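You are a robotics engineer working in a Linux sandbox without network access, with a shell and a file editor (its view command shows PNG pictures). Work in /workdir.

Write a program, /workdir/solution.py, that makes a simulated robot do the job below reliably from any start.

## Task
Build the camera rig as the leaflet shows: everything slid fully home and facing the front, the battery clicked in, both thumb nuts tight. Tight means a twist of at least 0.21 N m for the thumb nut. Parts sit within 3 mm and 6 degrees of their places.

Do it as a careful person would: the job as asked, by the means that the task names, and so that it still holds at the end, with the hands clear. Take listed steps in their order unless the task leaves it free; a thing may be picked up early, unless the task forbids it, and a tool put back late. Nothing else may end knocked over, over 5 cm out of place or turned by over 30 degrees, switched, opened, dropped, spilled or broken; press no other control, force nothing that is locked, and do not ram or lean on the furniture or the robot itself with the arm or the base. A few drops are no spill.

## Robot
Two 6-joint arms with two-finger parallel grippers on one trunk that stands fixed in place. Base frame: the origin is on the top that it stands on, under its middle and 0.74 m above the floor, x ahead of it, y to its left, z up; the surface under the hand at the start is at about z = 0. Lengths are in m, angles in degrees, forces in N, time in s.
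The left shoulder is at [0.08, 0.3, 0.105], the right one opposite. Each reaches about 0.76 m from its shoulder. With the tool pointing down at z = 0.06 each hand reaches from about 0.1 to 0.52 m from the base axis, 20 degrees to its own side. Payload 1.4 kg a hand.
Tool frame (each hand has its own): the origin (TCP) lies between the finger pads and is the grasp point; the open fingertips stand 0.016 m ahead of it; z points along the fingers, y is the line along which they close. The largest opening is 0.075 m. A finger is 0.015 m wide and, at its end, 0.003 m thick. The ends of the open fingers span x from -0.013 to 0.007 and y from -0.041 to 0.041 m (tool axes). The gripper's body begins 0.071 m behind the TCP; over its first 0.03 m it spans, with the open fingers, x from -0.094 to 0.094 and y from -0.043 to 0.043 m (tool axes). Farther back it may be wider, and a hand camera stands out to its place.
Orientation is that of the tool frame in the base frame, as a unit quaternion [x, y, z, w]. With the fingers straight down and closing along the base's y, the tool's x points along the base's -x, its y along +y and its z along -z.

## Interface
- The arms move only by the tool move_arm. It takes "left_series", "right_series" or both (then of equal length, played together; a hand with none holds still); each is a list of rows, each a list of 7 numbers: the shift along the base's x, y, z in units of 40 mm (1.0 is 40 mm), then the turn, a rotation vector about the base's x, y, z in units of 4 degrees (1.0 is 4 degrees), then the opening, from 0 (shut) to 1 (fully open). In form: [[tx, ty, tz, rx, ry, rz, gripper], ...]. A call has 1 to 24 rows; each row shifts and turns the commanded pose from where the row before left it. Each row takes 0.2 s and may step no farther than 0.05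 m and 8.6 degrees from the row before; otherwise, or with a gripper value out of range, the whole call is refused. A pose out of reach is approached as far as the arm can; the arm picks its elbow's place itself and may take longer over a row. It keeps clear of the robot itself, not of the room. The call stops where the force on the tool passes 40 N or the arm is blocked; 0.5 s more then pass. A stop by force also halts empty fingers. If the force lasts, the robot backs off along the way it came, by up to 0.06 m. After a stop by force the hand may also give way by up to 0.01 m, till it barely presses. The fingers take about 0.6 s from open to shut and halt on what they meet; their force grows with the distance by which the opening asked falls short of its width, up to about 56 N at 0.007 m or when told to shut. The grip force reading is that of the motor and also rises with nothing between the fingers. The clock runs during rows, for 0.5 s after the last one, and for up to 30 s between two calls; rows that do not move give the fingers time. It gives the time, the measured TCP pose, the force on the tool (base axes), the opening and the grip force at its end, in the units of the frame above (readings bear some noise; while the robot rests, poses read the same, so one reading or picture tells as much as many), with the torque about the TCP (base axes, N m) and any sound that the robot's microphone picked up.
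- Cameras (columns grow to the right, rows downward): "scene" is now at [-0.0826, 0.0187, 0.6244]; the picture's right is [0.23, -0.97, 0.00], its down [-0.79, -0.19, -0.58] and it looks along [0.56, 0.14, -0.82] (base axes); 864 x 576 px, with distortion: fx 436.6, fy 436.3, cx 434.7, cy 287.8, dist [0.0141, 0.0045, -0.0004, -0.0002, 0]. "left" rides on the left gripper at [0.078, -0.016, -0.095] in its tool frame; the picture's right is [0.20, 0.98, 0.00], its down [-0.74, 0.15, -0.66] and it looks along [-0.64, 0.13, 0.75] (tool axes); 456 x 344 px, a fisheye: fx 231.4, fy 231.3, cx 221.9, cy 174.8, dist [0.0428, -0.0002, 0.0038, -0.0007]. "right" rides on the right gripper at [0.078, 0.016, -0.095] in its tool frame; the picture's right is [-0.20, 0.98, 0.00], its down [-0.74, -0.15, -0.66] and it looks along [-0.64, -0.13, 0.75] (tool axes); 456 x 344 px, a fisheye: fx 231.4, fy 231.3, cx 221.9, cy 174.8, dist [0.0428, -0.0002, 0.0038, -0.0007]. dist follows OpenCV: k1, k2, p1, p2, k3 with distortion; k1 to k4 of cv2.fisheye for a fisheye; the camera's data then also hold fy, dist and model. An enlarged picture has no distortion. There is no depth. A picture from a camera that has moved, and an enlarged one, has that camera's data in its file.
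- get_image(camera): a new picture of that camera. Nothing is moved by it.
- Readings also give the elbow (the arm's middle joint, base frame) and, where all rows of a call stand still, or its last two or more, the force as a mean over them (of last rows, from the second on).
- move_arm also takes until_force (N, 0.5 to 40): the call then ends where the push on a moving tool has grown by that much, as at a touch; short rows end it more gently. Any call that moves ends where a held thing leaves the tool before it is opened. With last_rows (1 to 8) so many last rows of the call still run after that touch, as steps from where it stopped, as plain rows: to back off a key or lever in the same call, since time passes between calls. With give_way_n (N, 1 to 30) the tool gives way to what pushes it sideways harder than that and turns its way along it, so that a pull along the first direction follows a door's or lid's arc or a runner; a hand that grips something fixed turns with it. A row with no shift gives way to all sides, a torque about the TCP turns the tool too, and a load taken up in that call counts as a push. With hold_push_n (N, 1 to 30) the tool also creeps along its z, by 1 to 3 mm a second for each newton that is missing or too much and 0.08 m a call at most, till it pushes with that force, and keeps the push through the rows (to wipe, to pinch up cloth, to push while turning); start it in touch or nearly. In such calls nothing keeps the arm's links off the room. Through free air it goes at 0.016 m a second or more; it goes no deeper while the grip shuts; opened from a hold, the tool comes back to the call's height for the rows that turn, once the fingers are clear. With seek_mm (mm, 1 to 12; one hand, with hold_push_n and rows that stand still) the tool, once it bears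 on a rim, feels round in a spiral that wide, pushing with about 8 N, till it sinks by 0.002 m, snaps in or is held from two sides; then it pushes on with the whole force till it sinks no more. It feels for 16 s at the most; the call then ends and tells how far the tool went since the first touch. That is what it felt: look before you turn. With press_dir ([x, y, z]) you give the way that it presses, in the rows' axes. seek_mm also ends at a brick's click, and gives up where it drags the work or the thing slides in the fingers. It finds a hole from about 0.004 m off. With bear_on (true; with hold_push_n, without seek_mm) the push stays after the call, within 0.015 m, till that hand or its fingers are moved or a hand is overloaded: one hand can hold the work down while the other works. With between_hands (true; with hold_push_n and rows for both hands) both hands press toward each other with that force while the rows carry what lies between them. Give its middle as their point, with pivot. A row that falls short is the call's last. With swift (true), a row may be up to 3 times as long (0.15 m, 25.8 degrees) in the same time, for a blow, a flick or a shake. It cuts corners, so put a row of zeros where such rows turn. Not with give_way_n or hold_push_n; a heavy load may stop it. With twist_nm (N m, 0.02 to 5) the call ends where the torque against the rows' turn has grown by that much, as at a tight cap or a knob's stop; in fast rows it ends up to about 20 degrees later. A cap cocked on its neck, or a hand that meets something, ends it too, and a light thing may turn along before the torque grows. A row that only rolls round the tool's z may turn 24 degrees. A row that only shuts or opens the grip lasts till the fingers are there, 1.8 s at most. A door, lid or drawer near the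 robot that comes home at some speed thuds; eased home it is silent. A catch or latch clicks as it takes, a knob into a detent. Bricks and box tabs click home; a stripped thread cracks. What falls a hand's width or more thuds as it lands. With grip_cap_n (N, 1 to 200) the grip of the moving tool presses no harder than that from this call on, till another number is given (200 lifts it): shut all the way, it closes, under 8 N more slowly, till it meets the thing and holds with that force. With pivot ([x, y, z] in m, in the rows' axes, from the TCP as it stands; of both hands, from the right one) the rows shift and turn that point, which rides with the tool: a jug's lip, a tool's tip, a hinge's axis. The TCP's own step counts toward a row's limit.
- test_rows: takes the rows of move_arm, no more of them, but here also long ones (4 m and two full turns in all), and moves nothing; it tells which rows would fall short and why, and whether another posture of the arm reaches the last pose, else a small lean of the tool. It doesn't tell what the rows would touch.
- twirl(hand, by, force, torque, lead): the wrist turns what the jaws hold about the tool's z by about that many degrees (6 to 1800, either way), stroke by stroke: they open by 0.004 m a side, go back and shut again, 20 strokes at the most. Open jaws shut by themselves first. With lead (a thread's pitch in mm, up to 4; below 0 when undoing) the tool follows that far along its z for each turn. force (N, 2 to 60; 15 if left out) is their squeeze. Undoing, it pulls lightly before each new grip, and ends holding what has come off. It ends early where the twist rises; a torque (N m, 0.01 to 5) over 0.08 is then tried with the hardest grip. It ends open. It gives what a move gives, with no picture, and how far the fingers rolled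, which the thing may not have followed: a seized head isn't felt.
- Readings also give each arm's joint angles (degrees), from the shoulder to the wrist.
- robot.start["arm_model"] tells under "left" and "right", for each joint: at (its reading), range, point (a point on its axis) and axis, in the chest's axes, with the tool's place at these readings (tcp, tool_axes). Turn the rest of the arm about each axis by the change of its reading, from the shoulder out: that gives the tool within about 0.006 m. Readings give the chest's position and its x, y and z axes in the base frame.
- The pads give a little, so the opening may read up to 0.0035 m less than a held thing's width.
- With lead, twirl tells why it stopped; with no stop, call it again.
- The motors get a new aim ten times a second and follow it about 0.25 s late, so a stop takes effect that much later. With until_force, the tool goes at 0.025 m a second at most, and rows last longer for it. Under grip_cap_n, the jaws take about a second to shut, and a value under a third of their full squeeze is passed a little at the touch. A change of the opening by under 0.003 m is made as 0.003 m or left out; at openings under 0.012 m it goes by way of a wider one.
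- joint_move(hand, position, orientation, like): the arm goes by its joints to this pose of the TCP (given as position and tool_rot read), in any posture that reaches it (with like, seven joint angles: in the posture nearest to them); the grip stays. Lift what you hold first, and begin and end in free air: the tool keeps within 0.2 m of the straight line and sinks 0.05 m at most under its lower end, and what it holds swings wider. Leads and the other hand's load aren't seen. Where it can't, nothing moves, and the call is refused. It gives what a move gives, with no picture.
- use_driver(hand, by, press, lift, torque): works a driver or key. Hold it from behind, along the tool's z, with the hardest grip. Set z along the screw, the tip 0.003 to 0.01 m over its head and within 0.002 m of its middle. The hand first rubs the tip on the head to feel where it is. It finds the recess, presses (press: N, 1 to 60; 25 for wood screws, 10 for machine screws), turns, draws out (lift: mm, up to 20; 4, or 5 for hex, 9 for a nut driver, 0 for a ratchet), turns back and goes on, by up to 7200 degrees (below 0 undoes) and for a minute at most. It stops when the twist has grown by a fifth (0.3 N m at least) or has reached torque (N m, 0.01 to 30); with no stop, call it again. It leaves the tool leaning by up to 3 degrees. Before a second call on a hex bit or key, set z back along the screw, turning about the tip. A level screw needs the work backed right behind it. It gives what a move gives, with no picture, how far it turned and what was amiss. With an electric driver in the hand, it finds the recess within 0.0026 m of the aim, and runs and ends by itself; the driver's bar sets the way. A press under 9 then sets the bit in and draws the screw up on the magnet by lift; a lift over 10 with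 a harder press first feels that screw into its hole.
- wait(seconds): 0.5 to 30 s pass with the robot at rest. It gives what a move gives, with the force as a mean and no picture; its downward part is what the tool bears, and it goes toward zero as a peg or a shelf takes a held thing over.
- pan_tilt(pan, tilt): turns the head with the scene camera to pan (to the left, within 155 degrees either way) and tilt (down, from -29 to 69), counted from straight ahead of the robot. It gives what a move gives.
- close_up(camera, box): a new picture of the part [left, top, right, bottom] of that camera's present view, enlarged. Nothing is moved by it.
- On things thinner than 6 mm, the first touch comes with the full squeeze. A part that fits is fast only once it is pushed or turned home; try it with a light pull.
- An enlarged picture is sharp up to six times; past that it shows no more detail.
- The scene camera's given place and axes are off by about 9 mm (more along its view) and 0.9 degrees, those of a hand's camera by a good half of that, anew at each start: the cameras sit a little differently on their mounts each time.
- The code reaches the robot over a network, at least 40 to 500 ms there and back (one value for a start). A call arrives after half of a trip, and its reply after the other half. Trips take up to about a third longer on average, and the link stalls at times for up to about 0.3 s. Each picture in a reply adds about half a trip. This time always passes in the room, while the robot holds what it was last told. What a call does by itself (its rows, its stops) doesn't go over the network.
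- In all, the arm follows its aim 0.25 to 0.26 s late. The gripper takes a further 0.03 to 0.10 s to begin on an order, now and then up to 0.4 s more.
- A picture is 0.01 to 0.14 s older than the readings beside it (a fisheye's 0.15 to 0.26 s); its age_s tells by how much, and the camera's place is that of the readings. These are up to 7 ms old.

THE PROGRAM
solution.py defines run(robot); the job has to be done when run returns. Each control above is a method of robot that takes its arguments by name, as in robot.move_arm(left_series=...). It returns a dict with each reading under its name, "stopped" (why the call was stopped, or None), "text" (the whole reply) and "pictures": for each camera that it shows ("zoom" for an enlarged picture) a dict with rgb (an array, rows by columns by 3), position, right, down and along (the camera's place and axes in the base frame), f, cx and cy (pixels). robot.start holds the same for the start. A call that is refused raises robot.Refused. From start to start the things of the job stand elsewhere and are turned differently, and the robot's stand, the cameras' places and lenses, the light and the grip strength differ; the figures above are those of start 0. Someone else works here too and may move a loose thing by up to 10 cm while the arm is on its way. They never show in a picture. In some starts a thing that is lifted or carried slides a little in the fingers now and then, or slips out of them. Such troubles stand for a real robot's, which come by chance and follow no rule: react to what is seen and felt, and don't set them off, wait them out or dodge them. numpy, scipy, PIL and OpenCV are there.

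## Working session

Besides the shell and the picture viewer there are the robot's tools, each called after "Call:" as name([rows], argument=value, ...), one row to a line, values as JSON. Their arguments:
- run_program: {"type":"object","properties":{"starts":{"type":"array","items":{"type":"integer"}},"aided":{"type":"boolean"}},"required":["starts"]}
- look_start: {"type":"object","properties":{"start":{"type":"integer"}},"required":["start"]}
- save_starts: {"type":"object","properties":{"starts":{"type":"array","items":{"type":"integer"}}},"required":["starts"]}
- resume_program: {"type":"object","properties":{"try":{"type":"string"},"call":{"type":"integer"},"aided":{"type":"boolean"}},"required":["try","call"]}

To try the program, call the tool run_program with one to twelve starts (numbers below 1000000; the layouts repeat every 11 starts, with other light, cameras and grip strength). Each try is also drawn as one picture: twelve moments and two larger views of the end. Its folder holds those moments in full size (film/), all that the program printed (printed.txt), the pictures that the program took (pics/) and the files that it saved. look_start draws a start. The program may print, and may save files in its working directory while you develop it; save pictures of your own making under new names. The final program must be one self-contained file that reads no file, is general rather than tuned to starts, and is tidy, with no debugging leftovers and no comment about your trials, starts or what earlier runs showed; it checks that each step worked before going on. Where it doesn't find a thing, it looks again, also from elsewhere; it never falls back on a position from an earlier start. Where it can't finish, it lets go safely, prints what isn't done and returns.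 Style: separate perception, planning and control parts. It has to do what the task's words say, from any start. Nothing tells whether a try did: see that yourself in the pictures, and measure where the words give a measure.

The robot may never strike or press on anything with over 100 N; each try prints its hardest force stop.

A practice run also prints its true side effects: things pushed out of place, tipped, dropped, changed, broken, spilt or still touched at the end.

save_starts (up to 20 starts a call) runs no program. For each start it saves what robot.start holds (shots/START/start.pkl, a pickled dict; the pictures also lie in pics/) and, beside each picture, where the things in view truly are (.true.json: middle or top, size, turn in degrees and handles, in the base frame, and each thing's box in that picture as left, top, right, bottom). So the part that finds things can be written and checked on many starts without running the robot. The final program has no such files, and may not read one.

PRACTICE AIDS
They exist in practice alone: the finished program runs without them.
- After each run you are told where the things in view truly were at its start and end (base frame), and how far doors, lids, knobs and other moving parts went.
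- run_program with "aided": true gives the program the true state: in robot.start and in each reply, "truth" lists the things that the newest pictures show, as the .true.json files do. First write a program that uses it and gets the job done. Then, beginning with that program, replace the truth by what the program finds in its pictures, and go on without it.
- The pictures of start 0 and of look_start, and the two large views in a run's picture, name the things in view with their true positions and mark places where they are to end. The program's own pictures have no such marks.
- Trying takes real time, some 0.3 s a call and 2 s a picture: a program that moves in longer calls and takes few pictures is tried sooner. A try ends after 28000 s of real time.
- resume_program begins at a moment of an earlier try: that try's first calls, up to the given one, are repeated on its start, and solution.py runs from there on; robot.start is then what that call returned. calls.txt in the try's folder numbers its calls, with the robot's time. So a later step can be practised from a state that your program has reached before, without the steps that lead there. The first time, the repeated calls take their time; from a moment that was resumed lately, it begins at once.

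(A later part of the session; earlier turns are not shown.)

```bash
cd /workdir; cp -r src src_ctx17; sed -n 1,480p src/j_skills.py
```

```text
# =====================================================================================
# Control: taking, passing and putting down
# =====================================================================================

class Handler:
    """Takes things, passes them from hand to hand and puts them down."""

    cradle_depth = 1.9 * MM

    def __init__(self, world, drivers, scout):
        self.world, self.drivers, self.scout = world, drivers, scout

    def opening_for(self, body, hold):
        """The widest useful opening that the things round a grasp allow."""
        world, arm = self.world, hold.arm
        q = arm.posture_for(body.pose() @ hold.tool())[0][None]
        openings = [min(hold.grasp.width() + room * MM, WIDEST) for room in (24, 18, 12)]
        gaps = [Space(arm, world.obstacles(arm, [body]), world.wall, opening).clearance(q, 6 * MM)[0] for opening in openings]
        return next(opening for opening, gap in zip(openings, gaps) if gap > gaps[-1] - MM)

    def reach(self, body, hold, opening, tolerance=1.5 * MM):
        """Brings the open fingers round a thing, steering by the hand's camera."""
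        arm, driver = hold.arm, self.drivers[hold.arm]

        def aim(back):
            return body.pose() @ hold.tool() @ shift(z=-back)

        def miss():
            return pose_gap(arm.tool.pose(), aim(0))[0]

        driver.opening = opening
        driver.travel(driver.first_free([aim(back) for back in (0.05, 0.04, 0.03)]))
        for back in (0.02, 0.0):
            body.loosen(spread_of([0.5, 0.5, 0.1], [0.1, 0.1, 0.5]), body.level_axes())
            if not self.world.look_at(arm.camera, body).good:
                self.world.lose(body)
                raise Trouble(f"the {body.kind} is not where it was")
            driver.glide(aim(back), 6 * MM)
        for _ in range(2):
            if miss() > tolerance:
                driver.glide(aim(0))
        if tolerance + MM < miss() < 0.012:
            driver.home_in(*driver.posture(np.array([aim(0), aim(-MM)])), miss, tolerance, 4)
        if miss() > (3 if hold.grasp.pinch.weak else 7) * MM:
            raise Trouble(f"the fingers do not get to the {body.kind}")

    def seize(self, body, hold, gently=False):
        """Shuts the fingers on a thing, or just so far that they cradle it."""
        if gently:
            self.drivers[hold.arm].close_to(hold.grasp.width() - self.cradle_depth)
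        else:
            self.drivers[hold.arm].shut(HANDLINGS[body.kind].squeeze)
        if not hold.grasp.fills(hold.arm.width):
            raise Trouble(f"the fingers have missed the {body.kind}")

    def change_cradle(self, deeper):
        self.cradle_depth = float(np.clip(self.cradle_depth + deeper, 1.3 * MM, 2.6 * MM))

    def is_held(self, arm):
        """Whether the load is still in the fingers; those that only cradle it are shut to feel that."""
        if self.drivers[arm].opening > 0:
            with contextlib.suppress(Trouble):
                self.drivers[arm].shut(HANDLINGS[arm.load.kind].squeeze)
        return arm.load.grasp.fills(arm.width)

    def take(self, body, hold):
        """The thing now rides in the fingers, which have centred it."""
        arm, grasp = hold.arm, hold.grasp
        body.relabel(hold.symmetry)
        body.attach(arm.tool)
        arm.load, body.grasp, body.pressed_to = body, grasp, arm.width
        body.loosen(spread_of([0.7, 3, 0.7], np.array([3, 2, 3]) * (1 + 3 * grasp.skewed)), grasp.pads())
        body.expect(arm.tool, inv(grasp.tool), spread_of([50, 0.3, 50], np.array([1, 50, 1]) * (1 + 20 * grasp.skewed)), grasp.pads())

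    def check_load(self, arm):
        if not self.world.look_at_load(arm):
            raise Trouble(f"the {arm.load.kind} is not to be seen in the fingers")

    def has_room(self, arm, poses):
        """Whether a hand can bring its load to some poses, as that lies in the fingers now."""
        q, room = arm.posture_for(arm.tool_for(np.array(poses)))
        space = Space(arm, self.world.obstacles(arm), self.world.wall, arm.width)
        return room.min() > -DEG and space.clearance(q).min() > -4 * MM

    def check_room(self, arm, poses):
        if not self.has_room(arm, poses):
            raise Trouble(f"the {arm.load.kind} has moved too far in the fingers")

    def pick(self, body, hold, gently):
        """Lifts a thing off the table, and tells whether it has come along; a cradle that was too loose is tightened."""
        arm, driver = hold.arm, self.drivers.use(hold.arm)
        self.reach(body, hold, self.opening_for(body, hold))
        lying, level, lift = body.pose(), body.centre()[2], lift_of(arm, body.kind, body.pose())
        if hold.grasp.pinch.down is not None:
            driver.glide(shift(z=-2 * MM) @ arm.tool.pose(), MM, free=False)
            driver.press([arm.q], -1.0 * Z, FINGERTIP)
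        self.seize(body, hold, gently)
        self.take(body, hold)
        driver.withdraw(lift)
        if gently and not (self.world.look_at(arm.camera, body).good and body.centre()[2] > level + lift[2] / 2):
            self.change_cradle(0.3 * MM)
            driver.withdraw(-0.7 * lift)
            self.open_hand(arm, None, 0.02)
            body.place(None, lying, spread_of(2, 2))
            self.back_off(arm)
            return False
        self.check_load(arm)
        return True

    def open_hand(self, arm, parent, room=12 * MM):
        """Opens the fingers; the load stays on a parent from now on."""
        body, opening = arm.load, arm.load.grasp.width() + room
        body.attach(parent)
        arm.load = body.grasp = None
        self.drivers[arm].open(opening)

    def back_off(self, arm):
        self.drivers[arm].withdraw(-0.035 * arm.tool.pose()[:3, 2])

    def put(self, arm, goal, height=0.0):
        """Stands the load on the table, or lets it go so high above that."""
        driver, body = self.drivers[arm], arm.load
        low = shift(z=height) @ goal
        above = pose(lift_of(arm, body.kind, low)) @ low
        self.check_room(arm, [above, low])
        driver.travel(driver.posture(arm.tool_for(above)))
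        if not height:
            self.check_load(arm)
            self.world.look_at(self.world.scene, body)
            self.check_room(arm, [above, low])
        if pose_gap(body.pose(), above)[1] > 10 * DEG:
            driver.travel(driver.posture(arm.tool_for(above)))
        driver.glide(arm.tool_for(shift(z=5 * MM) @ low))
        driver.glide(arm.tool_for(shift(z=-2 * MM) @ low), 2.5 * MM, free=False)
        driver.press([arm.q], -1.5 * Z, apply(body.local, body.model.centre))
        driver.relax()
        self.open_hand(arm, None)
        body.loosen(spread_of([2, 2, 2 + height / MM], 3), body.level_axes())
        body.expect(None, goal, spread_of([50, 50, 0.2], [0.2, 0.2, 50]), body.level_axes())
        self.back_off(arm)
        if not self.world.look_at(arm.camera, body).good:
            body.astray = body.tumbled = True
            raise Trouble(f"the {body.kind} does not stand as it was put down")

    def set_down(self, arm):
        """Puts the load on a free spot, or the filter back in its holder; what cannot be stood up is laid down."""
        self.drivers.use(arm)
        heights = (0.0, 6 * MM, 15 * MM) if self.world.look_at_load(arm) else (15 * MM,)
        for height, any_way in itertools.product(heights, (False, True)):
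            goal = plan_set_down(self.world, arm, any_way, height)
            if goal is not None:
                return self.put(arm, goal, height)
        raise Trouble(f"there is no place to put the {arm.load.kind} down")

    def give_up_lost(self, arm):
        """Opens fingers that have lost their load, which may lie in any way below them."""
        body = arm.load
        self.open_hand(arm, None)
        body.local = shift(z=-apply(body.pose(), body.model.corners)[:, 2].min()) @ body.local
        body.astray, body.tumbled, body.joint = True, True, None

    def get_clear(self, arm):
        """Opens an empty hand and draws it back from whatever it is close to."""
        driver = self.drivers[arm]
        if driver.opening == 0:
            driver.relax()
            driver.open(arm.width + 0.016)
        if driver.space().clearance(arm.q[None])[0] < 0.015:
            self.back_off(arm)

    def hand_over(self, giver, goal, taker):
        body, driver = giver.load, self.drivers[giver]
        driver.travel(driver.posture(giver.tool_for(goal)))
        self.check_load(giver)
        self.world.look_at(self.world.scene, body)
        if pose_gap(inv(body.local), body.grasp.tool)[1] > 12 * DEG:
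            raise Trouble(f"the {body.kind} has moved too far in the fingers")
        self.reach(body, taker, min(taker.grasp.width() + PASSING_ROOM, WIDEST), MM)
        self.seize(body, taker, taker.grasp.pinch.soft)
        self.open_hand(giver, None, PASSING_ROOM)
        self.take(body, taker)
        self.back_off(giver)
        self.drivers.use(taker.arm)
        self.check_load(taker.arm)

    def begin(self, leg):
        """Tells whether the thing of a leg has been picked up. A grasp that fails is remembered."""
        tool = leg.body.pose() @ leg.pick.tool()
        try:
            if self.scout.overlook(leg.body, leg.pick):
                return self.pick(leg.body, leg.pick, leg.pick.grasp.pinch.soft and leg.seat_symmetry is not None)
        except Trouble:
            self.world.failed_grasps.append((leg.pick.arm, tool))
            raise
        self.scout.find_missing(4)
        return False

    def fetch(self, body, joint, host):
        """Gets a thing into a hand that can fit it; its axes are then those that it will have in its seat."""
        for _ in range(10):
            if body.astray:
                raise Trouble(f"the {body.kind} is not where it was")
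            leg = plan_leg(self.world, body, joint, host)
            if leg is None:
                body.found_from = self.world.scene.pose()[:3, 3]
                if body.setbacks % 3 == 1:
                    self.world.lose(body)
                raise Trouble(f"no grasp takes the {body.kind} to its seat")
            if not self.begin(leg):
                continue
            if leg.taker is not None:
                self.hand_over(leg.pick.arm, leg.goal, leg.taker)
            elif leg.goal is not None:
                self.put(leg.pick.arm, leg.goal)
            if leg.seat_symmetry is not None:
                body.relabel(inv(leg.seat_symmetry))
                return (leg.taker or leg.pick).arm
        raise Trouble(f"the {body.kind} does not come into a fitting grasp")


# =====================================================================================
# Control: fitting a thing to its host
# =====================================================================================

class Fitting:
    """One step of the leaflet: a thing is brought to its host and slid straight home."""

    DITHERS = [(0, 0), (0, 0), *[(radius * math.cos(2.4 * i), radius * math.sin(2.4 * i))
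                                 for i, radius in enumerate(np.linspace(0.7, 2.0, 12) * MM)]]
    HOVER, AIM, TOUCH, DRAG = 2.5 * MM, 0.45 * MM, 6 * MM, 0.5

    def __init__(self, handler, joint, body, host):
        self.handler, self.world, self.joint, self.body, self.host = handler, handler.world, joint, body, host
        self.tips, self.travel, self.stop = np.array(joint.tips) * MM, joint.travel * MM, joint.last_stretch * MM
        self.onward = -Z if joint.shoe else joint.way
        self.arm, self.driver, self.hover = None, None, self.HOVER

    def misfit(self):
        """How far the thing is short of its seat, how far beside its way, and by how much it is turned."""
        handling, centre, T = HANDLINGS[self.body.kind], self.body.model.centre, self.body.pose_in(self.host)
        error = inv(self.joint.at(0)) @ T @ self.joint.symmetry_toward(T)
        offset, turned = apply(error, centre) - centre, rotvec(error[:3, :3])
        return (-offset @ self.joint.way, np.linalg.norm(np.cross(offset, self.joint.way)),
                np.linalg.norm(turned - handling.round * (turned @ handling.round)))

    def short(self):
        return self.misfit()[0]

    def engaged(self):
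        short, beside, turned = self.misfit()
        return -8 * MM < short < self.travel - 3 * MM and beside < (4.5 if self.joint.shoe else 7) * MM and turned < 12 * DEG

    def seated(self, tolerance):
        short, beside, turned = self.misfit()
        return -4 * MM < short < tolerance and beside < 3 * MM and turned < 6 * DEG

    def expect_seat(self, shift_mm, turn_deg):
        """Takes in that the thing lies in its seat, as nearly as given."""
        body = self.body
        seat = self.joint.at(0) @ inv(self.joint.symmetry_toward(body.pose_in(self.host)))
        body.expect(self.host, seat, spread_of(shift_mm, turn_deg + 90 * np.abs(HANDLINGS[body.kind].round)), pose(body.model.centre))

    def aim(self, T):
        """The tool's pose that gives the thing a pose on its host."""
        return self.arm.tool_for(self.host.pose() @ T)

    def work_with(self, arm):
        self.arm, self.driver = arm, self.handler.drivers.use(arm)

    def study(self, radius):
        """Looks at the thing's tips and at its host, with the hand's camera and from the head."""
        bodies = self.world.family(self.host) + [self.body]
        for tip in self.tips if np.ptp(self.tips) > 0.1 else [self.tips.mean(0)]:
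            for camera in (self.arm.camera, self.world.scene):
                self.world.look(camera, bodies, apply(self.body.pose(), tip), radius)

    def sight(self, cameras):
        """Looks how the thing sits on its host, and tells whether it has been seen there."""
        body = self.body
        body.loosen(spread_of(0.8 + 1.5 * np.abs(self.joint.way), 1.5), pose(body.model.centre))
        return any([self.world.look(camera, self.world.family(body), body.centre(), body.model.radius + 0.03)[body].good
                    for camera in cameras])

    def inspect(self, arm):
        if not self.sight([arm.camera, self.world.scene]):
            self.body.astray = self.body.tumbled = True
            raise Trouble(f"the {self.joint.name} is not to be seen in its place")

    def has_shifted(self):
        """Whether a thing that had been fitted has left its seat; in doubt, a hand takes a closer look."""
        if not (self.sight([self.world.scene]) and self.seated(2 * MM)):
            self.look_closer()
        return not self.seated(2 * MM)

    def look_closer(self):
        arm = self.handler.scout.look_at(self.body, self.world.arms, 0.25, 0.04, [self.world.scene.pose()[:3, 3]])
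        if arm is not None:
            self.inspect(arm)

    def way_in(self):
        return self.host.pose() @ np.array([self.joint.entry(6 * MM), self.joint.at(self.stop)])

    def approach(self):
        """Brings the thing before its host; anew if it has swung round in the fingers on the way."""
        for _ in range(2):
            local = self.body.local
            self.handler.check_room(self.arm, self.way_in())
            self.driver.travel(self.driver.first_free([self.aim(self.joint.entry(gap)) for gap in (0.022, 0.016, 0.01)]))
            self.handler.check_load(self.arm)
            if pose_gap(local, self.body.local)[1] < 8 * DEG:
                break
        self.world.look(self.arm.camera, self.world.family(self.host) + [self.body])
        self.study(0.06)
        self.handler.check_room(self.arm, self.way_in())
        self.driver.glide(self.aim(self.joint.entry(self.HOVER + 3.5 * MM)), 5 * MM)
        self.study(0.04)

    def push(self, postures, force, down=1.0):
        """Moves on while pushing along the way; a foot is held down in its shoe, and a host is held home in its own."""
        effort = force * self.joint.way - self.joint.shoe * down * Z
        if self.joint.way[2] and self.host.joint is not None and self.host.joint.shoe:
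            effort = effort + (0.4 + 0.2 * force) * Y
        self.driver.press(postures, self.host.pose()[:3, :3] @ effort, apply(self.body.local, self.tips.mean(0)))

    def slide_to(self, short, down=1.0):
        self.push(self.driver.line(self.aim(self.joint.at(short)), 3.5 * MM), self.DRAG + 0.4 * down * self.joint.shoe, down)

    def wiggle(self, force, down=1.0):
        middle = pose(apply(self.body.local, self.tips.mean(0)))
        angle = min(2 * DEG, 1.5 * MM / (np.ptp(self.tips[:, 0]) / 2 + MM))
        tools = [self.arm.tool.pose() @ middle @ turn(axis, side * angle) @ inv(middle)
                 for axis in self.body.local[:3, :3].T for side in (1, 1, -1, -1, 0)]
        self.push(self.driver.postures_near(tools), force, down)

    def hover_for(self, dither):
        return pose(dither[0] * X + dither[1] * np.cross(self.onward, X) * (not self.joint.shoe)) @ self.joint.entry(self.hover)

    def misses(self, hover):
        return apply(self.body.pose_in(self.host), self.tips) - apply(hover, self.tips)

    def off_line(self, hover):
        return np.linalg.norm(np.cross(self.misses(hover), self.onward), axis=1).max()

    def line_up(self, hover):
        """Brings the tips just before the host, and tells how the posture changes with each metre onward."""
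        goal, inside = self.driver.posture(np.array([self.aim(hover), self.aim(pose(8 * MM * self.onward) @ hover)]))
        self.driver.home_in(goal, inside, lambda: self.off_line(hover), self.AIM)
        return (inside - goal) / (8 * MM)

    def move_in(self, hover, rate):
        """Moves the tips on into the host, or down before a shoe."""
        depth = self.hover + self.TOUCH - self.misses(hover).mean(0) @ self.onward
        self.driver.carry_on(np.outer(np.linspace(0, depth, max(6, int(depth / (1.7 * MM))))[1:], rate))

    def touch_mouth(self, dither):
        hover = self.hover_for(dither)
        self.move_in(hover, self.line_up(hover))

    def is_in(self, depth, look):
        """Whether the thing has gone in so far; a look may show that it is in farther than reckoned."""
        if self.short() > self.travel - depth and look:
            self.study(0.04)
            depth += MM
        short, beside, _ = self.misfit()
        return short < self.travel - depth and beside < 9 * MM

    def goes_in(self, attempt):
        return self.is_in(3 * MM, attempt % 3 == 0)

    def enter(self):
        """Feels for the mouth; where its rim is met sooner than reckoned, the next try starts that much farther off."""
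        for attempt, dither in enumerate(self.DITHERS):
            self.touch_mouth(dither)
            if self.goes_in(attempt):
                return
            self.hover = self.HOVER + np.clip(self.short() - self.travel, 0, 4 * MM) * (not self.joint.shoe)
            self.draw_out(self.hover + 2.5 * MM)
            if attempt % 3 == 1:
                self.handler.check_load(self.arm)
                self.study(0.04)
        raise Trouble(f"the {self.joint.name} does not go in")

    def draw_out(self, gap):
        """Takes the thing back the way that it came."""
        for T in [self.joint.at(self.travel)] * self.joint.shoe + [self.joint.entry(gap)]:
            self.driver.glide(self.aim(T), 4 * MM, free=False)

    def advance(self):
        """Slides the thing on till it is home or leaves its way; where it sticks, it is rocked and pushed harder."""
        forces = list(self.joint.forces)
        while forces and self.short() > self.stop + MM:
            before = self.short()
            step = min(before - self.stop + 2 * MM, 0.025 if self.joint.way[2] else 0.012)
            self.slide_to(before - step)
            if self.misfit()[1] > 7 * MM:
                break
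            if before - self.short() < 0.35 * step and self.short() > self.stop + MM:
                self.wiggle(forces.pop(0))
        self.push([self.arm.q] * 2, self.joint.forces[0])
        self.driver.relax()

    def drive_home(self):
        body = self.body
        for _ in range(3):
            self.advance()
            body.loosen(0.2 * np.sqrt(np.diag(body.play())))
            self.expect_seat(200, 2.5)
            for camera in (self.arm.camera, self.world.scene):
                self.world.look(camera, self.world.family(self.host) + [body], body.centre(), body.model.radius + 0.02)
                if self.engaged() and self.short() < self.stop + 2 * MM:
                    return self.release()
            if not self.engaged():
                break
        if not self.engaged() or self.short() > self.stop + 5 * MM:
            raise Trouble(f"the {self.joint.name} sticks on its way")
        self.release()

    def release(self):
        self.handler.open_hand(self.arm, self.host)
        self.body.joint = self.joint
        self.expect_seat(200, 2.5)
        self.handler.back_off(self.arm)
        self.inspect(self.arm)

    def regrasp(self):
        hold = plan_regrasp(self.world, self.body, self.joint, self.host)
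        if hold is None:
            raise Trouble(f"no grasp reaches the {self.joint.name} where it sits")
        self.body.relabel(self.joint.symmetry_toward(self.body.pose_in(self.host)))
        self.work_with(hold.arm)
        self.handler.reach(self.body, hold, self.handler.opening_for(self.body, hold))
        self.handler.seize(self.body, hold)
        self.handler.take(self.body, hold)
        self.body.relabel(inv(hold.symmetry))

    def mend(self):
        """Takes hold of a thing that is on its host, and drives it home."""
        self.regrasp()
        self.drive_home()

    def finish(self, tolerance):
        """Does what is to do once the thing has been slid on, and tells within what it should then be of its seat."""
        if self.seated(tolerance):
            return tolerance
        self.mend()
        return 3 * MM

    def break_off(self):
        """Leaves the thing on its host if it is well in, or else takes it back out."""
        short, beside, _ = self.misfit()
        held = self.handler.is_held(self.arm)
        if held:
            self.driver.relax()
        if self.engaged() and (short < 0.6 * self.travel or not held):
            self.release()
        elif short < self.travel + 0.01 and beside < 0.015 and held:
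            self.draw_out(0.015)

    def may_keep_hold(self):
        """Whether the next attempt goes on with the same grasp. The filter would not stand if it were put down."""
        patience = 4 if self.body.kind == "filter" else 2
        return self.body.setbacks % patience > 0 and self.handler.has_room(self.arm, self.way_in())

    def run(self, tolerance):
        """Does what is still to do of the step."""
        holder = next((arm for arm in self.world.arms if arm.load is self.body), None)
        if holder is not None or not self.engaged():
            self.work_with(holder or self.handler.fetch(self.body, self.joint, self.host))
            self.approach()
            self.enter()
            self.drive_home()
        if not (self.engaged() and self.seated(self.finish(tolerance))):
            self.look_closer()
            raise Trouble(f"the {self.joint.name} does not sit as it should")
        self.expect_seat(0.7, 1.5)


class Shoeing(Fitting):
```

```bash
cd /workdir; sed -n 480,690p src/j_skills.py; cat src/k_job.py
```

```text
class Shoeing(Fitting):
    """A foot is set down before its shoe and slid in."""

    DITHERS, AIM, TOUCH = Fitting.DITHERS[:7], MM, 2 * MM

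    def goes_in(self, attempt):
        down = min(1.5 + attempt, 6)
        self.slide_to(self.travel - 0.011, down)
        if self.short() > self.travel - 7 * MM:
            self.wiggle(self.joint.forces[0], down)
        return self.is_in(6 * MM, attempt % 3 == 0)


class Latching(Fitting):
    """The thing slides in as far as its latch and is then pressed home."""

    FORCES = (32, 38, 44, 52)

    def click(self):
        """Presses the thing into its latch with the shut fingers."""
        def top():
            return apply(self.body.pose(), self.body.model.high * Z)

        def aim(height):
            return pose(top() + height * Z, rotation) @ pose(-FINGERTIP)

        plan = plan_press(self.world, self.body, top(), self.host.pose()[:3, :3] @ Y)
        if plan is None:
            raise Trouble(f"no finger reaches the {self.joint.name}")
        arm, rotation, way = plan
        self.work_with(arm)
        driver = self.driver
        driver.travel(driver.first_free([aim(0.02), aim(0.012)]))
        self.world.look(arm.camera, self.world.family(self.body), self.body.centre(), 0.05)
        if self.short() < 1.5 * MM:
            return
        driver.shut(20)
        driver.heard = ""
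        for force in self.FORCES:
            driver.glide(aim(4 * MM), 5 * MM, force == self.FORCES[0])
            driver.glide(aim(-MM), 2 * MM, free=False)
            driver.bear_down(force * way, FINGERTIP)
            if "snap" in driver.heard or "click" in driver.heard:
                break
        driver.withdraw(0.03 * Z)
        driver.open(WIDEST)
        self.body.nudge(np.concatenate([-self.short() * Z / 2, np.zeros(3)]))
        self.body.loosen(spread_of([0, 0, 5], 0))
        self.inspect(arm)

    def finish(self, tolerance):
        if self.short() > self.stop + 4 * MM:
            self.mend()
        if self.short() > tolerance:
            self.click()
        return tolerance


class Screwing(Fitting):
    """A nut is set on its rod and turned down."""

    PITCH, TIGHT = 1.25 * MM, 0.25

    def twist(self, axis):
        """The torque about an upright axis that the tool reads."""
        return (self.driver.moment + np.cross(self.arm.tool.pose()[:3, 3] - axis[:3, 3], self.driver.force))[2]

    def tighten(self):
        """Turns the nut down stroke by stroke, till two strokes running meet the torque."""
        def axis():
            return self.host.pose() @ self.joint.at(max(0.0, self.short()))

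        def arc():
            return self.driver.posture(np.array([axis() @ turn(Z, angle) @ grasp.tool for angle in angles]))

        def stroke(down):
            postures = arc()
            self.driver.press([*postures[1:], postures[-1]], -down * Z, grasp.pinch.contact())
            return self.twist(axis())

        body, plan = self.body, plan_stroke(self.world, self.body, axis())
        if plan is None:
            raise Trouble(f"no hand can turn the {self.joint.name}")
        arm, grasp, angles = plan
        self.work_with(arm)
        middle = len(angles) // 2
        hold = Hold(arm, grasp, inv(body.pose()) @ axis() @ turn(Z, angles[middle]))
        self.handler.reach(body, hold, STROKE_OPENING)
        self.driver.follow(arc()[middle::-1])
        idle, sinking, met = stroke(0.0), self.PITCH * np.ptp(angles) / (2 * math.pi), 0
        for count in range(int(2 * self.stop / sinking) + 4):
            self.driver.follow(arc()[-2::-1])
            if count % 3 == 0:
                body.loosen(spread_of([0.2, 0.2, 0.6], 0.3))
                self.world.look(arm.camera, [self.host, self.world.the("bar"), body], body.centre(), 0.04)
            self.handler.seize(body, hold)
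            met = met + 1 if stroke(1.0) - idle > self.TIGHT else 0
            self.driver.relax()
            self.driver.open(STROKE_OPENING)
            body.nudge(np.concatenate([-np.clip(self.short(), 0, sinking) * Z, np.zeros(3)]))
            if met == 2:
                break
        self.driver.follow(arc()[:middle - 1:-1], free=False)
        self.handler.back_off(arm)
        self.inspect(arm)
        if met < 2:
            raise Trouble(f"the {self.joint.name} does not get tight")

    def finish(self, tolerance):
        if self.short() > self.stop + 4 * MM:
            self.mend()
        self.tighten()
        return 3 * MM


class Sleeving(Fitting):
    """Foam is slipped over its host. A firm grip flattens its mouth, so it is only cradled till the host is inside."""

    HOVER, TOUCH, DRAG = 3.5 * MM, 12 * MM, 2.0

    def may_keep_hold(self):
        return False

    def enter(self):
        hover = self.hover_for(self.DITHERS[self.body.setbacks % 7])
        for _ in range(4):
            rate = self.line_up(hover)
            self.study(0.04)
            if self.off_line(hover) < 0.7 * MM:
                break
        try:
            self.move_in(hover, rate)
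        except Trouble:
            if self.short() > self.travel + 2 * MM:
                raise
            self.push(self.driver.line(self.aim(self.joint.at(self.travel - self.TOUCH)), 2 * MM), 0.5)
        self.driver.shut(HANDLINGS[self.body.kind].squeeze)
        self.driver.relax()
        stays_round = self.arm.width > self.body.grasp.width() - 3.5 * MM
        if not (stays_round and self.sight([self.arm.camera, self.world.scene]) and self.short() < self.travel - 3 * MM):
            self.draw_out(0.015)
            self.handler.change_cradle(-0.2 * MM)
            raise Trouble(f"the {self.joint.name} does not go on")

    def sight(self, cameras):
        """Tries the foam at places all along its host, since its outline tells little of how far on it is."""
        def put(short):
            body.place(self.host, self.joint.at(short), spread_of(0.8 + 2.2 * np.abs(self.joint.way), 2))

        def evidence(short):
            put(short)
            return sum(Sighting(world, view, camera, body, body.pieces()).evidence for camera, view in views)

        world, body, parent, local = self.world, self.body, self.body.parent, self.body.local
        middle = apply(self.host.pose() @ self.joint.at(self.travel / 3), body.model.centre)
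        views = [(camera, world.picture(camera, middle, body.model.radius + 0.035)) for camera in cameras]
        for (camera, view), host in itertools.product(views, world.family(self.host)):
            world.observe(view, camera, host)
        put(max(np.arange(0, self.travel, 6 * MM), key=evidence))
        if not any([world.observe(view, camera, body).good for camera, view in views]):
            body.place(parent, local, spread_of(3, 3))
            return False
        body.attach(parent)
        return True

    def askew(self):
        """How far the foam lies beside its place on the rig, as its host has play in its shoe."""
        centre = self.body.model.centre
        return np.linalg.norm(np.cross(apply(inv(self.square_seat()) @ self.body.pose(), centre) - centre, self.joint.way))

    def square_seat(self):
        return self.host.parent.pose() @ self.host.joint.at(0) @ self.joint.at(0)

    def seated(self, tolerance):
        return super().seated(tolerance) and self.askew() < tolerance + 0.5 * MM

    def advance(self):
        """Slides the foam on till the hand is at its place or is held up."""
        for _ in range(6):
            before = self.short()
            self.slide_to(max(before - 7 * MM, -MM))
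            if self.short() < 0 or before - self.short() < 2 * MM:
                break
        self.driver.relax()

    def drive_home(self):
        self.world.look(self.arm.camera, self.world.family(self.host), self.host.centre(), 0.06)
        for _ in range(2):
            self.advance()
            if self.sight([self.arm.camera, self.world.scene]) and self.short() < 0.6 * self.travel:
                return self.release()
            self.wiggle(self.joint.forces[0])
        raise Trouble(f"the {self.joint.name} sticks on its way")

    def mend(self):
        """Takes a firm hold, which the host inside now allows, turns both to the front and pushes the foam home."""
        self.regrasp()
        self.advance()
        seat = self.square_seat()
        goal, onward = self.driver.posture(self.arm.tool_for(np.array([seat @ pose(k * MM * self.joint.way) for k in (0, 1)])))
        if self.askew() > 1.5 * MM:
            self.driver.home_in(goal, onward, self.askew, 0.8 * MM, 3)
        self.push([goal + k * (onward - goal) for k in (0, 1, 2, 2)], self.joint.forces[1])
        self.driver.relax()
        self.release()


FITTINGS = dict(camera=Shoeing, light=Shoeing, microphone=Shoeing, battery=Latching, nut=Screwing, windshield=Sleeving)


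# =====================================================================================
# The job
# =====================================================================================

class Job:
    """Goes through the leaflet's steps; a step that fails is cleared up and tried anew."""

    ATTEMPTS = 8
    UNLOCKED = ("camera", "hood", "light", "microphone", "filter", "windshield")

    def __init__(self, robot):
        self.world = World(robot)
        self.drivers = Drivers(self.world)
        self.scout = Scout(self.world, self.drivers)
        self.handler = Handler(self.world, self.drivers, self.scout)
        self.fitting, self.done = None, []

    def persist(self, action, attempts):
        """Tells whether an action worked in one of so many attempts."""
        for _ in range(attempts):
            try:
                action()
                return True
            except (Trouble, self.world.robot.Refused, ValueError) as trouble:
                print(f"Setback: {trouble}.")
                self.world.setbacks += 1
        return False

    def part_for(self, joint):
        """The thing that is in a joint already, or else the nearest one that is free."""
        seat = apply(self.world.the(joint.host).pose(), np.array(joint.seat) * MM)
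        parts = [body for body in self.world.bodies
                 if body.kind == joint.kind and (body.joint is None or body.joint.name == joint.name)]
        return min(parts, key=lambda body: (body.joint is None, body.grasp is None, body.astray,
                                            np.linalg.norm(body.centre() - seat)))

    def fitting_for(self, joint):
        return FITTINGS.get(joint.kind, Fitting)(self.handler, joint, self.part_for(joint), self.world.the(joint.host))

    def clear_up(self, keep):
        """Frees the hands after a setback; a part that was on its way to its seat may be kept in hand."""
        fitting, self.fitting = self.fitting, None
        if fitting is not None:
            fitting.body.setbacks += 1
            if fitting.arm is not None and fitting.arm.load is fitting.body:
                fitting.break_off()
        for arm in self.world.arms:
            if arm.load is not None and not self.handler.is_held(arm):
                self.handler.give_up_lost(arm)
            if arm.load is None:
                self.handler.get_clear(arm)
        for arm in self.world.arms:
            if arm.load is not None and not (keep and fitting is not None and fitting.arm is arm
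                                             and self.world.look_at_load(arm) and fitting.may_keep_hold()):
                self.handler.set_down(arm)

    def is_busy(self):
        return self.fitting is not None or any(arm.load is not None for arm in self.world.arms)

    def fit(self, joint, tolerance):
        if self.is_busy():
            self.clear_up(keep=True)
        if not self.is_busy():
            self.scout.find_missing(12 if self.part_for(joint).astray or self.world.the(joint.host).astray else 3)
        fitting = self.fitting_for(joint)
        for body in (fitting.body, fitting.host):
            if body.astray:
                raise Trouble(f"the {body.kind} is not to be found")
        self.fitting = fitting
        fitting.run(tolerance)
        self.fitting = None

    def refit(self, joint):
        if self.is_busy() or self.part_for(joint).astray or self.fitting_for(joint).has_shifted():
            self.fit(joint, 2 * MM)

    def review(self, joints):
        """Looks once more at those of some finished steps that nothing locks, and mends what has come undone."""
        for joint in joints:
            if joint.kind in self.UNLOCKED and not self.persist(lambda: self.refit(joint), 3):
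                self.done.remove(joint.name)
                self.persist(self.withdraw, 3)

    def build(self):
        for joint in JOINTS:
            if joint.name not in self.done:
                if not self.persist(lambda: self.fit(joint, 1.5 * MM), self.ATTEMPTS):
                    return
                self.done.append(joint.name)
                self.review([under for under in self.finished()
                             if under.kind == joint.host and not self.fitting_for(under).seated(2 * MM)])
        self.persist(self.withdraw, 3)
        self.review(self.finished())

    def finished(self):
        return [joint for joint in JOINTS if joint.name in self.done]

    def withdraw(self):
        self.clear_up(keep=False)
        self.drivers.use(self.world.arms[0]).park()

    def run(self):
        if self.persist(self.scout.start, 2):
            self.build()
        self.persist(self.withdraw, 3)
        undone = [joint.name for joint in JOINTS if joint.name not in self.done]
        print("Not done: " + ", ".join(undone) + "." if undone else "The rig is built.")


def run(robot):
    Job(robot).run()
```

```bash
cd /workdir; sed -n 1,362p src/h_grasps.py
```

```text
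# =====================================================================================
# Planning: grasps, and the way from where a thing lies to where it belongs
# =====================================================================================

class Pinch(NamedTuple):
    """Two opposite spots of a thing (mm): their middle, their line and distance, and how far the tips pass them.

    A weak pinch only serves to bring a thing nearer.
    For a thin thing that lies flat, `down` points to the table, which the tips skim however they lean.
    """
    centre: tuple
    axis: np.ndarray
    width: float
    cost: float = 0.0
    over: float = 7.0
    soft: bool = False
    down: np.ndarray = None
    weak: bool = False

    def contact(self):
        """The middle of the pinch in the tool's axes."""
        return np.array([1.75 - 0.45 * self.over, 0, 16 - self.over]) * MM

    def opening(self):
        return min(WIDEST, (self.width + 24) * MM)

    def tool(self, angle, side):
        y, centre = side * self.axis, np.array(self.centre) * MM
        z = rot(self.axis * angle * DEG) @ unit(np.cross(self.axis, Z if abs(self.axis[2]) < 0.9 else X))
        T = pose(centre, np.column_stack([np.cross(y, z), y, z])) @ pose(-self.contact())
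        if self.down is None:
            return T
        return pose((self.over * MM - ((apply(T, FINGERS[0].corners) - centre) @ self.down).max()) * self.down) @ T

    def tools(self, step):
        found = np.array([self.tool(angle, side) for angle in np.arange(0, 360, step) for side in SIDES])
        return found if self.down is None else found[found[:, :3, 2] @ self.down > 0.4]


def all_round(axis, *pinches):
    """The same pinches of round spots from the other sides."""
    return [pinch._replace(axis=rot(axis * angle * DEG) @ pinch.axis) for pinch in pinches for angle in range(15, 180, 15)]


class Grasp(NamedTuple):
    """The tool's pose in a thing's axes. A skewed grasp does not meet the thing's faces squarely."""
    tool: np.ndarray
    pinch: Pinch
    cost: float
    skewed: bool = False

    def pads(self):
        return self.tool @ pose(self.pinch.contact())

    def width(self):
        return self.pinch.width * MM

    def fills(self, opening):
        """Whether fingers that are shut to this opening have the thing between them."""
        give = 0.55 * self.width() if self.pinch.soft else min(8 * MM, 0.7 * self.width())
        return self.width() - give < opening < self.width() + 5 * MM


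HAND_VIEW = unit(np.array([-0.6, 0, 0.8]))


def spins(axis, centre, count):
    centre = pose(np.array(centre) * MM)
    return np.array([centre @ turn(axis, 2 * math.pi * i / count) @ inv(centre) for i in range(count)])


def finger_points(opening, step=3 * MM):
    return np.vstack([finger.skin(step).reshape(-1, 3) + side * opening / 2 * Y for side, finger in zip(SIDES, FINGERS)])


def above_table(hand, tools):
    """Whether a hand may be clear of the table in some poses."""
    outline = np.vstack([finger_points(0.03, 0.02), PALMS[hand].corners])
    return (tools[..., 2, :3] @ outline.T).min(-1) + tools[..., 2, 3] > 0


class Handling:
    """How one kind of thing is taken: its mass, its squeeze, its symmetries, and how it may be put down.

    The spare pinches are for a thing that has tumbled or is hard to reach.
    """

    def __init__(self, kind, mass, squeeze, pinches, spares, symmetries=np.eye(4)[None], rests=(np.eye(3),)):
        self.kind, self.model, self.mass, self.squeeze = kind, MODELS[kind], mass, squeeze
        self.pinches, self.spares, self.symmetries, self.rests = pinches, spares, symmetries, rests
        self.round = unit(rotvec(symmetries[1, :3, :3])) if len(symmetries) > 2 else np.zeros(3)
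        self._square = None

    def clears(self, T, points, gap):
        points = apply(T, points)
        points = points[self.model.box_distance(points) < gap * MM]
        return not len(points) or self.model.distance(points).min() > gap * MM

    def admits(self, pinch):
        """A test whether only the pads touch the thing in a grasp, and nothing does on the way in."""
        closed, opened = finger_points((pinch.width + 3) * MM), finger_points(pinch.opening())
        opened = np.vstack([opened - back * Z for back in (0, 0.012, 0.025)])
        palms = np.vstack([palm.skin(14 * MM) for palm in PALMS.values()]).reshape(-1, 3)
        return lambda square, T: self.clears(square, closed, 0.7) and self.clears(T, opened, 2) and self.clears(T, palms, 6)

    def foreshortening(self, T):
        """The cost of the hand's camera seeing a round thing end on."""
        return 12 * max(0.0, abs(self.round @ T[:3, :3] @ HAND_VIEW) - 0.6)

    def square_grasps(self):
        if self._square is None:
            self._square = []
            for pinch in self.pinches:
                admits, tools = self.admits(pinch), pinch.tools(5 if len(self.pinches) == 1 else 10)
                self._square += [Grasp(T, pinch, pinch.cost + pinch.soft * self.foreshortening(T)) for T in tools if admits(T, T)]
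        return self._square

    def skewed_tools(self, pinch, squares, upright):
        """Some grasps turned a little: about the upright, or for a weak pinch so as to lift the hand's camera."""
        middle, pads = pose(np.array(pinch.centre) * MM), pose(pinch.contact())
        if pinch.weak:
            return [(skew, squares @ pads @ turn(Z, skew * DEG) @ inv(pads)) for skew in (0, -12, 12)]
        return [(skew, middle @ turn(upright, skew * DEG) @ inv(middle) @ squares)
                for skew in ((0,) if self.round.any() else (0, -8, 8, -16, 16, -24, 24))]

    def awkward_grasps(self, arms, T, random):
        """Some skewed, in-between and spare grasps that reach the thing at this pose."""
        found = []
        for pinch in self.pinches + [spare for spare in self.spares if spare.down is None or abs(T[2, :3] @ spare.down) > 0.9]:
            admits, squares = self.admits(pinch), pinch.tools(2 if pinch.weak else 5)
            for skew, tools in self.skewed_tools(pinch, squares, T[2, :3]):
                placed = T @ self.symmetries[:, None] @ tools
                fits = np.any([above_table(arm.hand, placed) & (arm.posture_for(placed, True)[1] > 2.5 * DEG) for arm in arms], (0, 1))
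                found += [(Grasp(tool, pinch, pinch.cost + abs(skew) / 12, abs(skew) > 10), square, admits)
                          for tool, square in zip(tools[fits], squares[fits])]
        found.sort(key=lambda option: option[0].cost + 3 * random.uniform())
        return list(itertools.islice((grasp for grasp, square, admits in found if admits(square, grasp.tool)), 700))


LYING = rot(90 * DEG * X)
HANDLINGS = {handling.kind: handling for handling in (
    Handling("camera", 0.23, 56,
             [Pinch((0, -15, 39.5), X, 44.2, over=5), Pinch((0, -32, 39.5), X, 40, 4.0, 4),
              *[Pinch((side * 38, 16, 60), Y, 40, 1.0, 5) for side in SIDES]],
             [*all_round(Y, Pinch((0, -15, 39.5), X, 44.2, 1.0, 5)),
              *[Pinch((side * 40, 16, z), Y, 40, 1.2, 5) for side in SIDES for z in (20, 40)]]),
    Handling("battery", 0.03, 40,
             [Pinch((0, 0, 37.5), X, 34, over=3), Pinch((0, 0, 37), Y, 16, 0.5, 4), Pinch((0, 0, 21), X, 34, 0.3, 3)],
             [Pinch((0, 0, 21.5), Z, 43, 0.5, 3), Pinch((0, 0, 21), Y, 16, 0.7, 4), Pinch((0, 0, 6), X, 34, 0.5, 3)],
             spins(Z, (0, 0, 0), 2), (np.eye(3), LYING)),
    Handling("hood", 0.03, 40,
             [Pinch((0, 0, 25), X, 56), Pinch((0, 0, 38), X, 56, 0.4, 5), Pinch((0, 0, 12), X, 56, 0.4, 5),
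              Pinch((0, 0, 25), Z, 50, 0.2), *[Pinch((side * 26, 0, 38), Y, 30, 1.0, 4) for side in SIDES]],
             [Pinch((0, 0, 48), Y, 30, 1.0, 4), *[Pinch((0, side * 8, 25), X, 56, 0.6, 3) for side in SIDES],
              *[Pinch((0, side * 8, 25), Z, 50, 0.8, 3) for side in SIDES]],
             spins(Y, (0, 0, 25), 2)),
    Handling("grip", 0.05, 56,
             [Pinch((0, 0, 48), X, 29, 0, 9), Pinch((0, 0, 65), X, 29, 0.1, 9), Pinch((0, 0, 89), X, 29, 0.5, 6)],
             [Pinch((0, 0, 15), X, 29, 0.8, 6), Pinch((0, 0, 48), X, 29, 0.5, 4),
              *[Pinch((0, 0, z), X, 29, 4.5 - 0.6 * over + 0.15 * (z - 88), over, weak=True) for z in (88, 92) for over in (7, 5, 3)]],
             spins(Z, (0, 0, 0), 24)),
    Handling("bar", 0.15, 56,
             [Pinch((0, 11, 7.5), Y, 32, over=1.5), *[Pinch((side * 45, -16, 7.5), X, 31, 0.3, 1.5) for side in SIDES]],
             [Pinch((0, 11, 6), Z, 12, 0.5, 5), Pinch((0, 11, 4), Y, 32, 0.5, 3),
              *[Pinch((side * 45, -16, 4), X, 31, 0.8, 3) for side in SIDES]]),
    Handling("nut", 0.03, 56, [Pinch((0, 0, 11), X, 28.4, over=4)],
             [Pinch((0, 0, 2.5), X, 17, 0.5, 2), Pinch((0, 0, 8.5), X, 28.4, 0.5, 2)], spins(Z, (0, 0, 0), 24)),
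    Handling("light", 0.06, 56,
             [Pinch((0, 0, 45), X, 58, 0.2), Pinch((0, 0, 30), X, 58), Pinch((0, 4.3, 52), Y, 18.3, 1.0),
              *[Pinch((side * 25, 0, 48), Y, 27, 1.0, 3) for side in SIDES]],
             [*[Pinch((side * 25, 0, z), Y, 27, 1.0, 3) for side in SIDES for z in (24, 36)],
              *[Pinch((side * 22, 4.3, 37.8), Z, 43.6, 1.0, 3) for side in SIDES], Pinch((0, 1.7, 11.5), X, 22, 1.5, 2)]),
    Handling("microphone", 0.05, 56,
             [Pinch((0, 6.4, 34), X, 27, over=6), Pinch((0, -15, 34), X, 18.2, 0.4, 6),
              Pinch((0, 27, 34), X, 20.4, 0.6, 6), Pinch((0, -31, 34), X, 18.2, 0.8, 6)],
             all_round(Y, Pinch((0, -17, 34), X, 18.2, 0.6, 4), Pinch((0, 29, 34), X, 20.4, 0.8, 4),
                       Pinch((0, -33, 34), X, 18.2, 1.0, 4))),
    Handling("filter", 0.01, 30,
             [Pinch((0, 0, 54), X, 26, over=4), Pinch((0, 0, 53), Y, 4.2, 0.2, 3)],
             [Pinch((0, 0, 33), X, 50, 0.6, 4), *[Pinch((side * 18, 0, 33), Y, 4.2, 0.5, 4) for side in SIDES],
              *[Pinch((0, 0, z), axis, width, 0.5, 0.2, down=side * Y)
                for side in SIDES for z, axis, width in ((25, X, 50), (52, X, 26), (29, Z, 58))]],
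             spins(Z, (0, 0, 0), 2), ()),
    Handling("windshield", 0.005, 20, [Pinch((0, -2, 15.5), X, 31, over=10, soft=True)],
             [Pinch((0, 0, 15.5), Y, 52, 1.0, 10, soft=True, weak=True)], spins(Y, (0, 0, 15.5), 24)))}


class Joint(NamedTuple):
    """Where a thing belongs on its host (mm), the way that it goes in, and how far from there it first meets it.

    Its tips have to find the host, it takes the forces (N), and the last stretch needs a latch pressed or a thread turned.
    """
    name: str
    kind: str
    host: str
    seat: tuple
    way: np.ndarray
    travel: float
    tips: tuple
    forces: tuple
    shoe: bool = False
    last_stretch: float = 0.0

    def at(self, short, above=0.0):
        """The thing's pose on its host when it is so far (m) short of its seat."""
        return pose(np.array(self.seat) * MM - short * self.way + above * Z)

    def entry(self, gap):
        travel = self.travel * MM
        return self.at(travel, gap) if self.shoe else self.at(travel + gap)

    def symmetry_toward(self, T):
        """The symmetry that turns a thing with this pose on its host the nearest to its seat."""
        symmetries = HANDLINGS[self.kind].symmetries
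        return symmetries[np.trace(T @ symmetries, axis1=1, axis2=2).argmax()]


FOOT = ((0, 0, 0),)
LIGHTLY, FIRMLY = (2.5, 3.5, 4), (3, 6, 9)
JOINTS = (
    Joint("camera", "camera", "stand", (0, -11, 40), Y, 46, ((0, 16, 0),), FIRMLY, shoe=True),
    Joint("battery", "battery", "camera", (27.8, 16, 42), -Z, 27.5, ((-12, 0, 0), (12, 0, 0)), FIRMLY, last_stretch=10),
    Joint("hood", "hood", "camera", (0, -37, 14.5), Y, 16.5, ((0, 14.5, 25),), FIRMLY),
    Joint("left grip", "grip", "stand", (-105, 5, 40), -Z, 124, FOOT, FIRMLY),
    Joint("right grip", "grip", "stand", (105, 5, 40), -Z, 124, FOOT, FIRMLY),
    Joint("top bar", "bar", "stand", (0, -6, 135), -Z, 29, ((-105, 11, 0), (105, 11, 0)), FIRMLY),
    Joint("left nut", "nut", "stand", (-105, 5, 147), -Z, 17, FOOT, LIGHTLY, last_stretch=7),
    Joint("right nut", "nut", "stand", (105, 5, 147), -Z, 17, FOOT, LIGHTLY, last_stretch=7),
    Joint("light", "light", "bar", (-45, 10.1, 12), Y, 25, ((0, 1.7, 0),), LIGHTLY, shoe=True),
    Joint("microphone", "microphone", "bar", (45, 6.0, 12), Y, 25, ((0, 5.8, 0),), LIGHTLY, shoe=True),
    Joint("filter", "filter", "light", (0, -7.2, 20.3), -Z, 39, ((-18, 0, 0), (18, 0, 0)), LIGHTLY),
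    Joint("windshield", "windshield", "microphone", (0, -28, 18.5), Y, 40, ((0, 26, 15.5),), LIGHTLY))


def rest(kind, rotation=None):
    """A thing's pose on the table at the origin, with its middle above that."""
    model, T = MODELS[kind], pose(rotation=rotation)
    corners = apply(T, model.corners)
    lowest = min([apply(T, block.corners)[:, 2].min() for block in model.blocks]
                 + [apply(T, [drum.start, drum.end])[:, 2].min() - drum.radius * np.linalg.norm(np.cross(T[2, :3], drum.axis))
                    for drum in model.drums])
    return shift(*(-(corners.min(0) + corners.max(0))[:2] / 2), -lowest) @ T


def lift_of(arm, kind, T):
    """The shift that takes a thing off the table: far out it also comes nearer, beside an arm's mount it leaves that."""
    for mount in MOUNTS:
        if mount.box_distance(apply(T, MODELS[kind].corners)).min() < 0.01:
            return 0.025 * Z + 0.03 * unit((T[:3, 3] - mount.centre) * [1, 1, 0])
    out = (T[:3, 3] - arm.kinematics.base) * [1, 1, 0]
    far = 0.0 if kind == "filter" else np.clip((np.linalg.norm(out) - 0.5) / 0.1, 0, 1)
    return (0.03 - 0.015 * far) * Z - 0.02 * far * unit(out)


def comfort(arm, tools):
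    """The cost of a series of tool poses (first axis), by the room to the joints' ends and to a locked wrist."""
    q, room = arm.posture_for(tools, rough=True)
    room, locked = room.min(0), np.maximum(0, np.abs(q[..., 4]).max(0) / (25 * DEG) - 2)
    return np.where(room > 2.5 * DEG, 2 * np.maximum(0, 1 - room / (14 * DEG)) ** 2 + locked ** 2, np.inf)


def crowding(gap):
    return 2 * max(0.0, 1 - gap / (10 * MM)) ** 2 if gap > 1.5 * MM else np.inf


class Sites:
    """The costs of some grasps of a thing, for one arm, at some places. Room is checked only on demand."""

    def __init__(self, transfer, arm, paths, way=None):
        """The thing passes the poses of a path and is let go or taken at the last; without a way it is on the table."""
        self.transfer, self.arm, self.paths, self.way = transfer, arm, paths, way
        self.obstacles = transfer.world.obstacles_when_parked(arm, transfer.ignored)
        variants = transfer.variants
        self.costs = np.full((len(paths),) + variants.shape[:2], np.inf, np.float32)
        self.checked = np.zeros(self.costs.shape, bool)
        upright, above = None, None
        for i, path in enumerate(paths):
            if upright is None or not np.allclose(upright, path[-1, 2]):
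                upright, above = path[-1, 2], np.nonzero(above_table(arm.hand, path[-1] @ variants))
            tools = path[[0, -1], None] @ variants[above]
            aside = np.arccos(np.clip(tools[-1, :, :3, 2] @ (-Z if way is None else way), -1, 1))
            self.costs[i][above] = comfort(arm, tools) + transfer.base[above[0]] + aside ** 2 * (0.6 if way is None else 1.0)
        if way is not None:
            self.costs[:, [grasp.skewed or grasp.pinch.weak for grasp in transfer.grasps]] = np.inf
        self.best = self.costs.min(2)

    def check(self, place, grasp):
        """Makes the cost of the cheapest variant a true one; tells whether it already was."""
        index = place, grasp, self.costs[place, grasp].argmin()
        if self.checked[index]:
            return True
        width, tools = self.transfer.grasps[grasp].width(), self.paths[place] @ self.transfer.variants[index[1:]]
        backing = np.array([tools[-1] @ shift(z=-back) for back in (0, 0.015, 0.03)])
        gap = FAR
        for poses, opening in ((backing, min(width + 12 * MM, WIDEST)), (tools, width)):
            q, room = self.arm.posture_for(poses)
            if gap < MM or room.min() < DEG:
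                gap = 0.0
            else:
                gap = min(gap, Space(self.arm, self.obstacles, self.transfer.world.wall, opening).clearance(q, 12 * MM).min())
        risk = self.ill_fame(tools[-1]) if self.way is None else self.brittleness(tools, self.transfer.grasps[grasp])
        self.costs[index] += crowding(gap) + risk
        self.checked[index], self.best[place, grasp] = True, self.costs[place, grasp].min()
        return False

    def distrust(self):
        self.costs[~self.checked] += 0.3
        self.best = self.costs.min(2)

    def ill_fame(self, tool):
        """The cost of a tool pose being like those at which a grasp has failed."""
        gaps = [pose_gap(tool, failed) for arm, failed in self.transfer.world.failed_grasps if arm is self.arm]
        return sum(1.5 * math.exp(-(distance / 0.012) ** 2 - (angle / (16 * DEG)) ** 2) for distance, angle in gaps)

    def brittleness(self, tools, grasp):
        """The cost of some tool poses getting out of reach if the load swings a little between the pads."""
        pads = pose(grasp.pinch.contact())
        swung = np.array([tools @ pads @ turn(Y, side * 5 * DEG) @ inv(pads) for side in SIDES])
        return 1.2 * np.clip(1 - self.arm.posture_for(swung)[1].min() / (6 * DEG), 0, 1)

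    def symmetry(self, place, grasp):
        return self.transfer.handling.symmetries[self.costs[place, grasp].argmin()]

    def hold(self, place, grasp):
        return Hold(self.arm, self.transfer.grasps[grasp], self.symmetry(place, grasp))

    def sound(self, count):
        """Up to so many grasps, spread over all costs, that truly fit at the first place."""
        found = np.flatnonzero(np.isfinite(self.best[0]))
        found = found[np.argsort(self.best[0, found])][::len(found) // (8 * count) + 1]
        for grasp in found:
            while np.isfinite(self.best[0, grasp]) and not self.check(0, grasp):
                pass
        return sorted(found[np.isfinite(self.best[0, found])], key=lambda grasp: self.best[0, grasp])[:count]


class Hold(NamedTuple):
    """An arm's grasp on one of a thing's symmetries."""
    arm: Arm
    grasp: Grasp
    symmetry: np.ndarray

    def tool(self):
        return self.symmetry @ self.grasp.tool


class Leg(NamedTuple):
    """One carry. The thing is picked and brought to a goal, where the other hand may take it, or else to its seat."""
    body: Body
    cost: float
    pick: Hold
    goal: np.ndarray = None
    taker: Hold = None
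    seat_symmetry: np.ndarray = None


class Transfer:
    """Finds the cheapest way to carry a thing: put down and taken anew up to twice, or passed from hand to hand."""

    REGRASP, PASS = 2.0, 4.0
```

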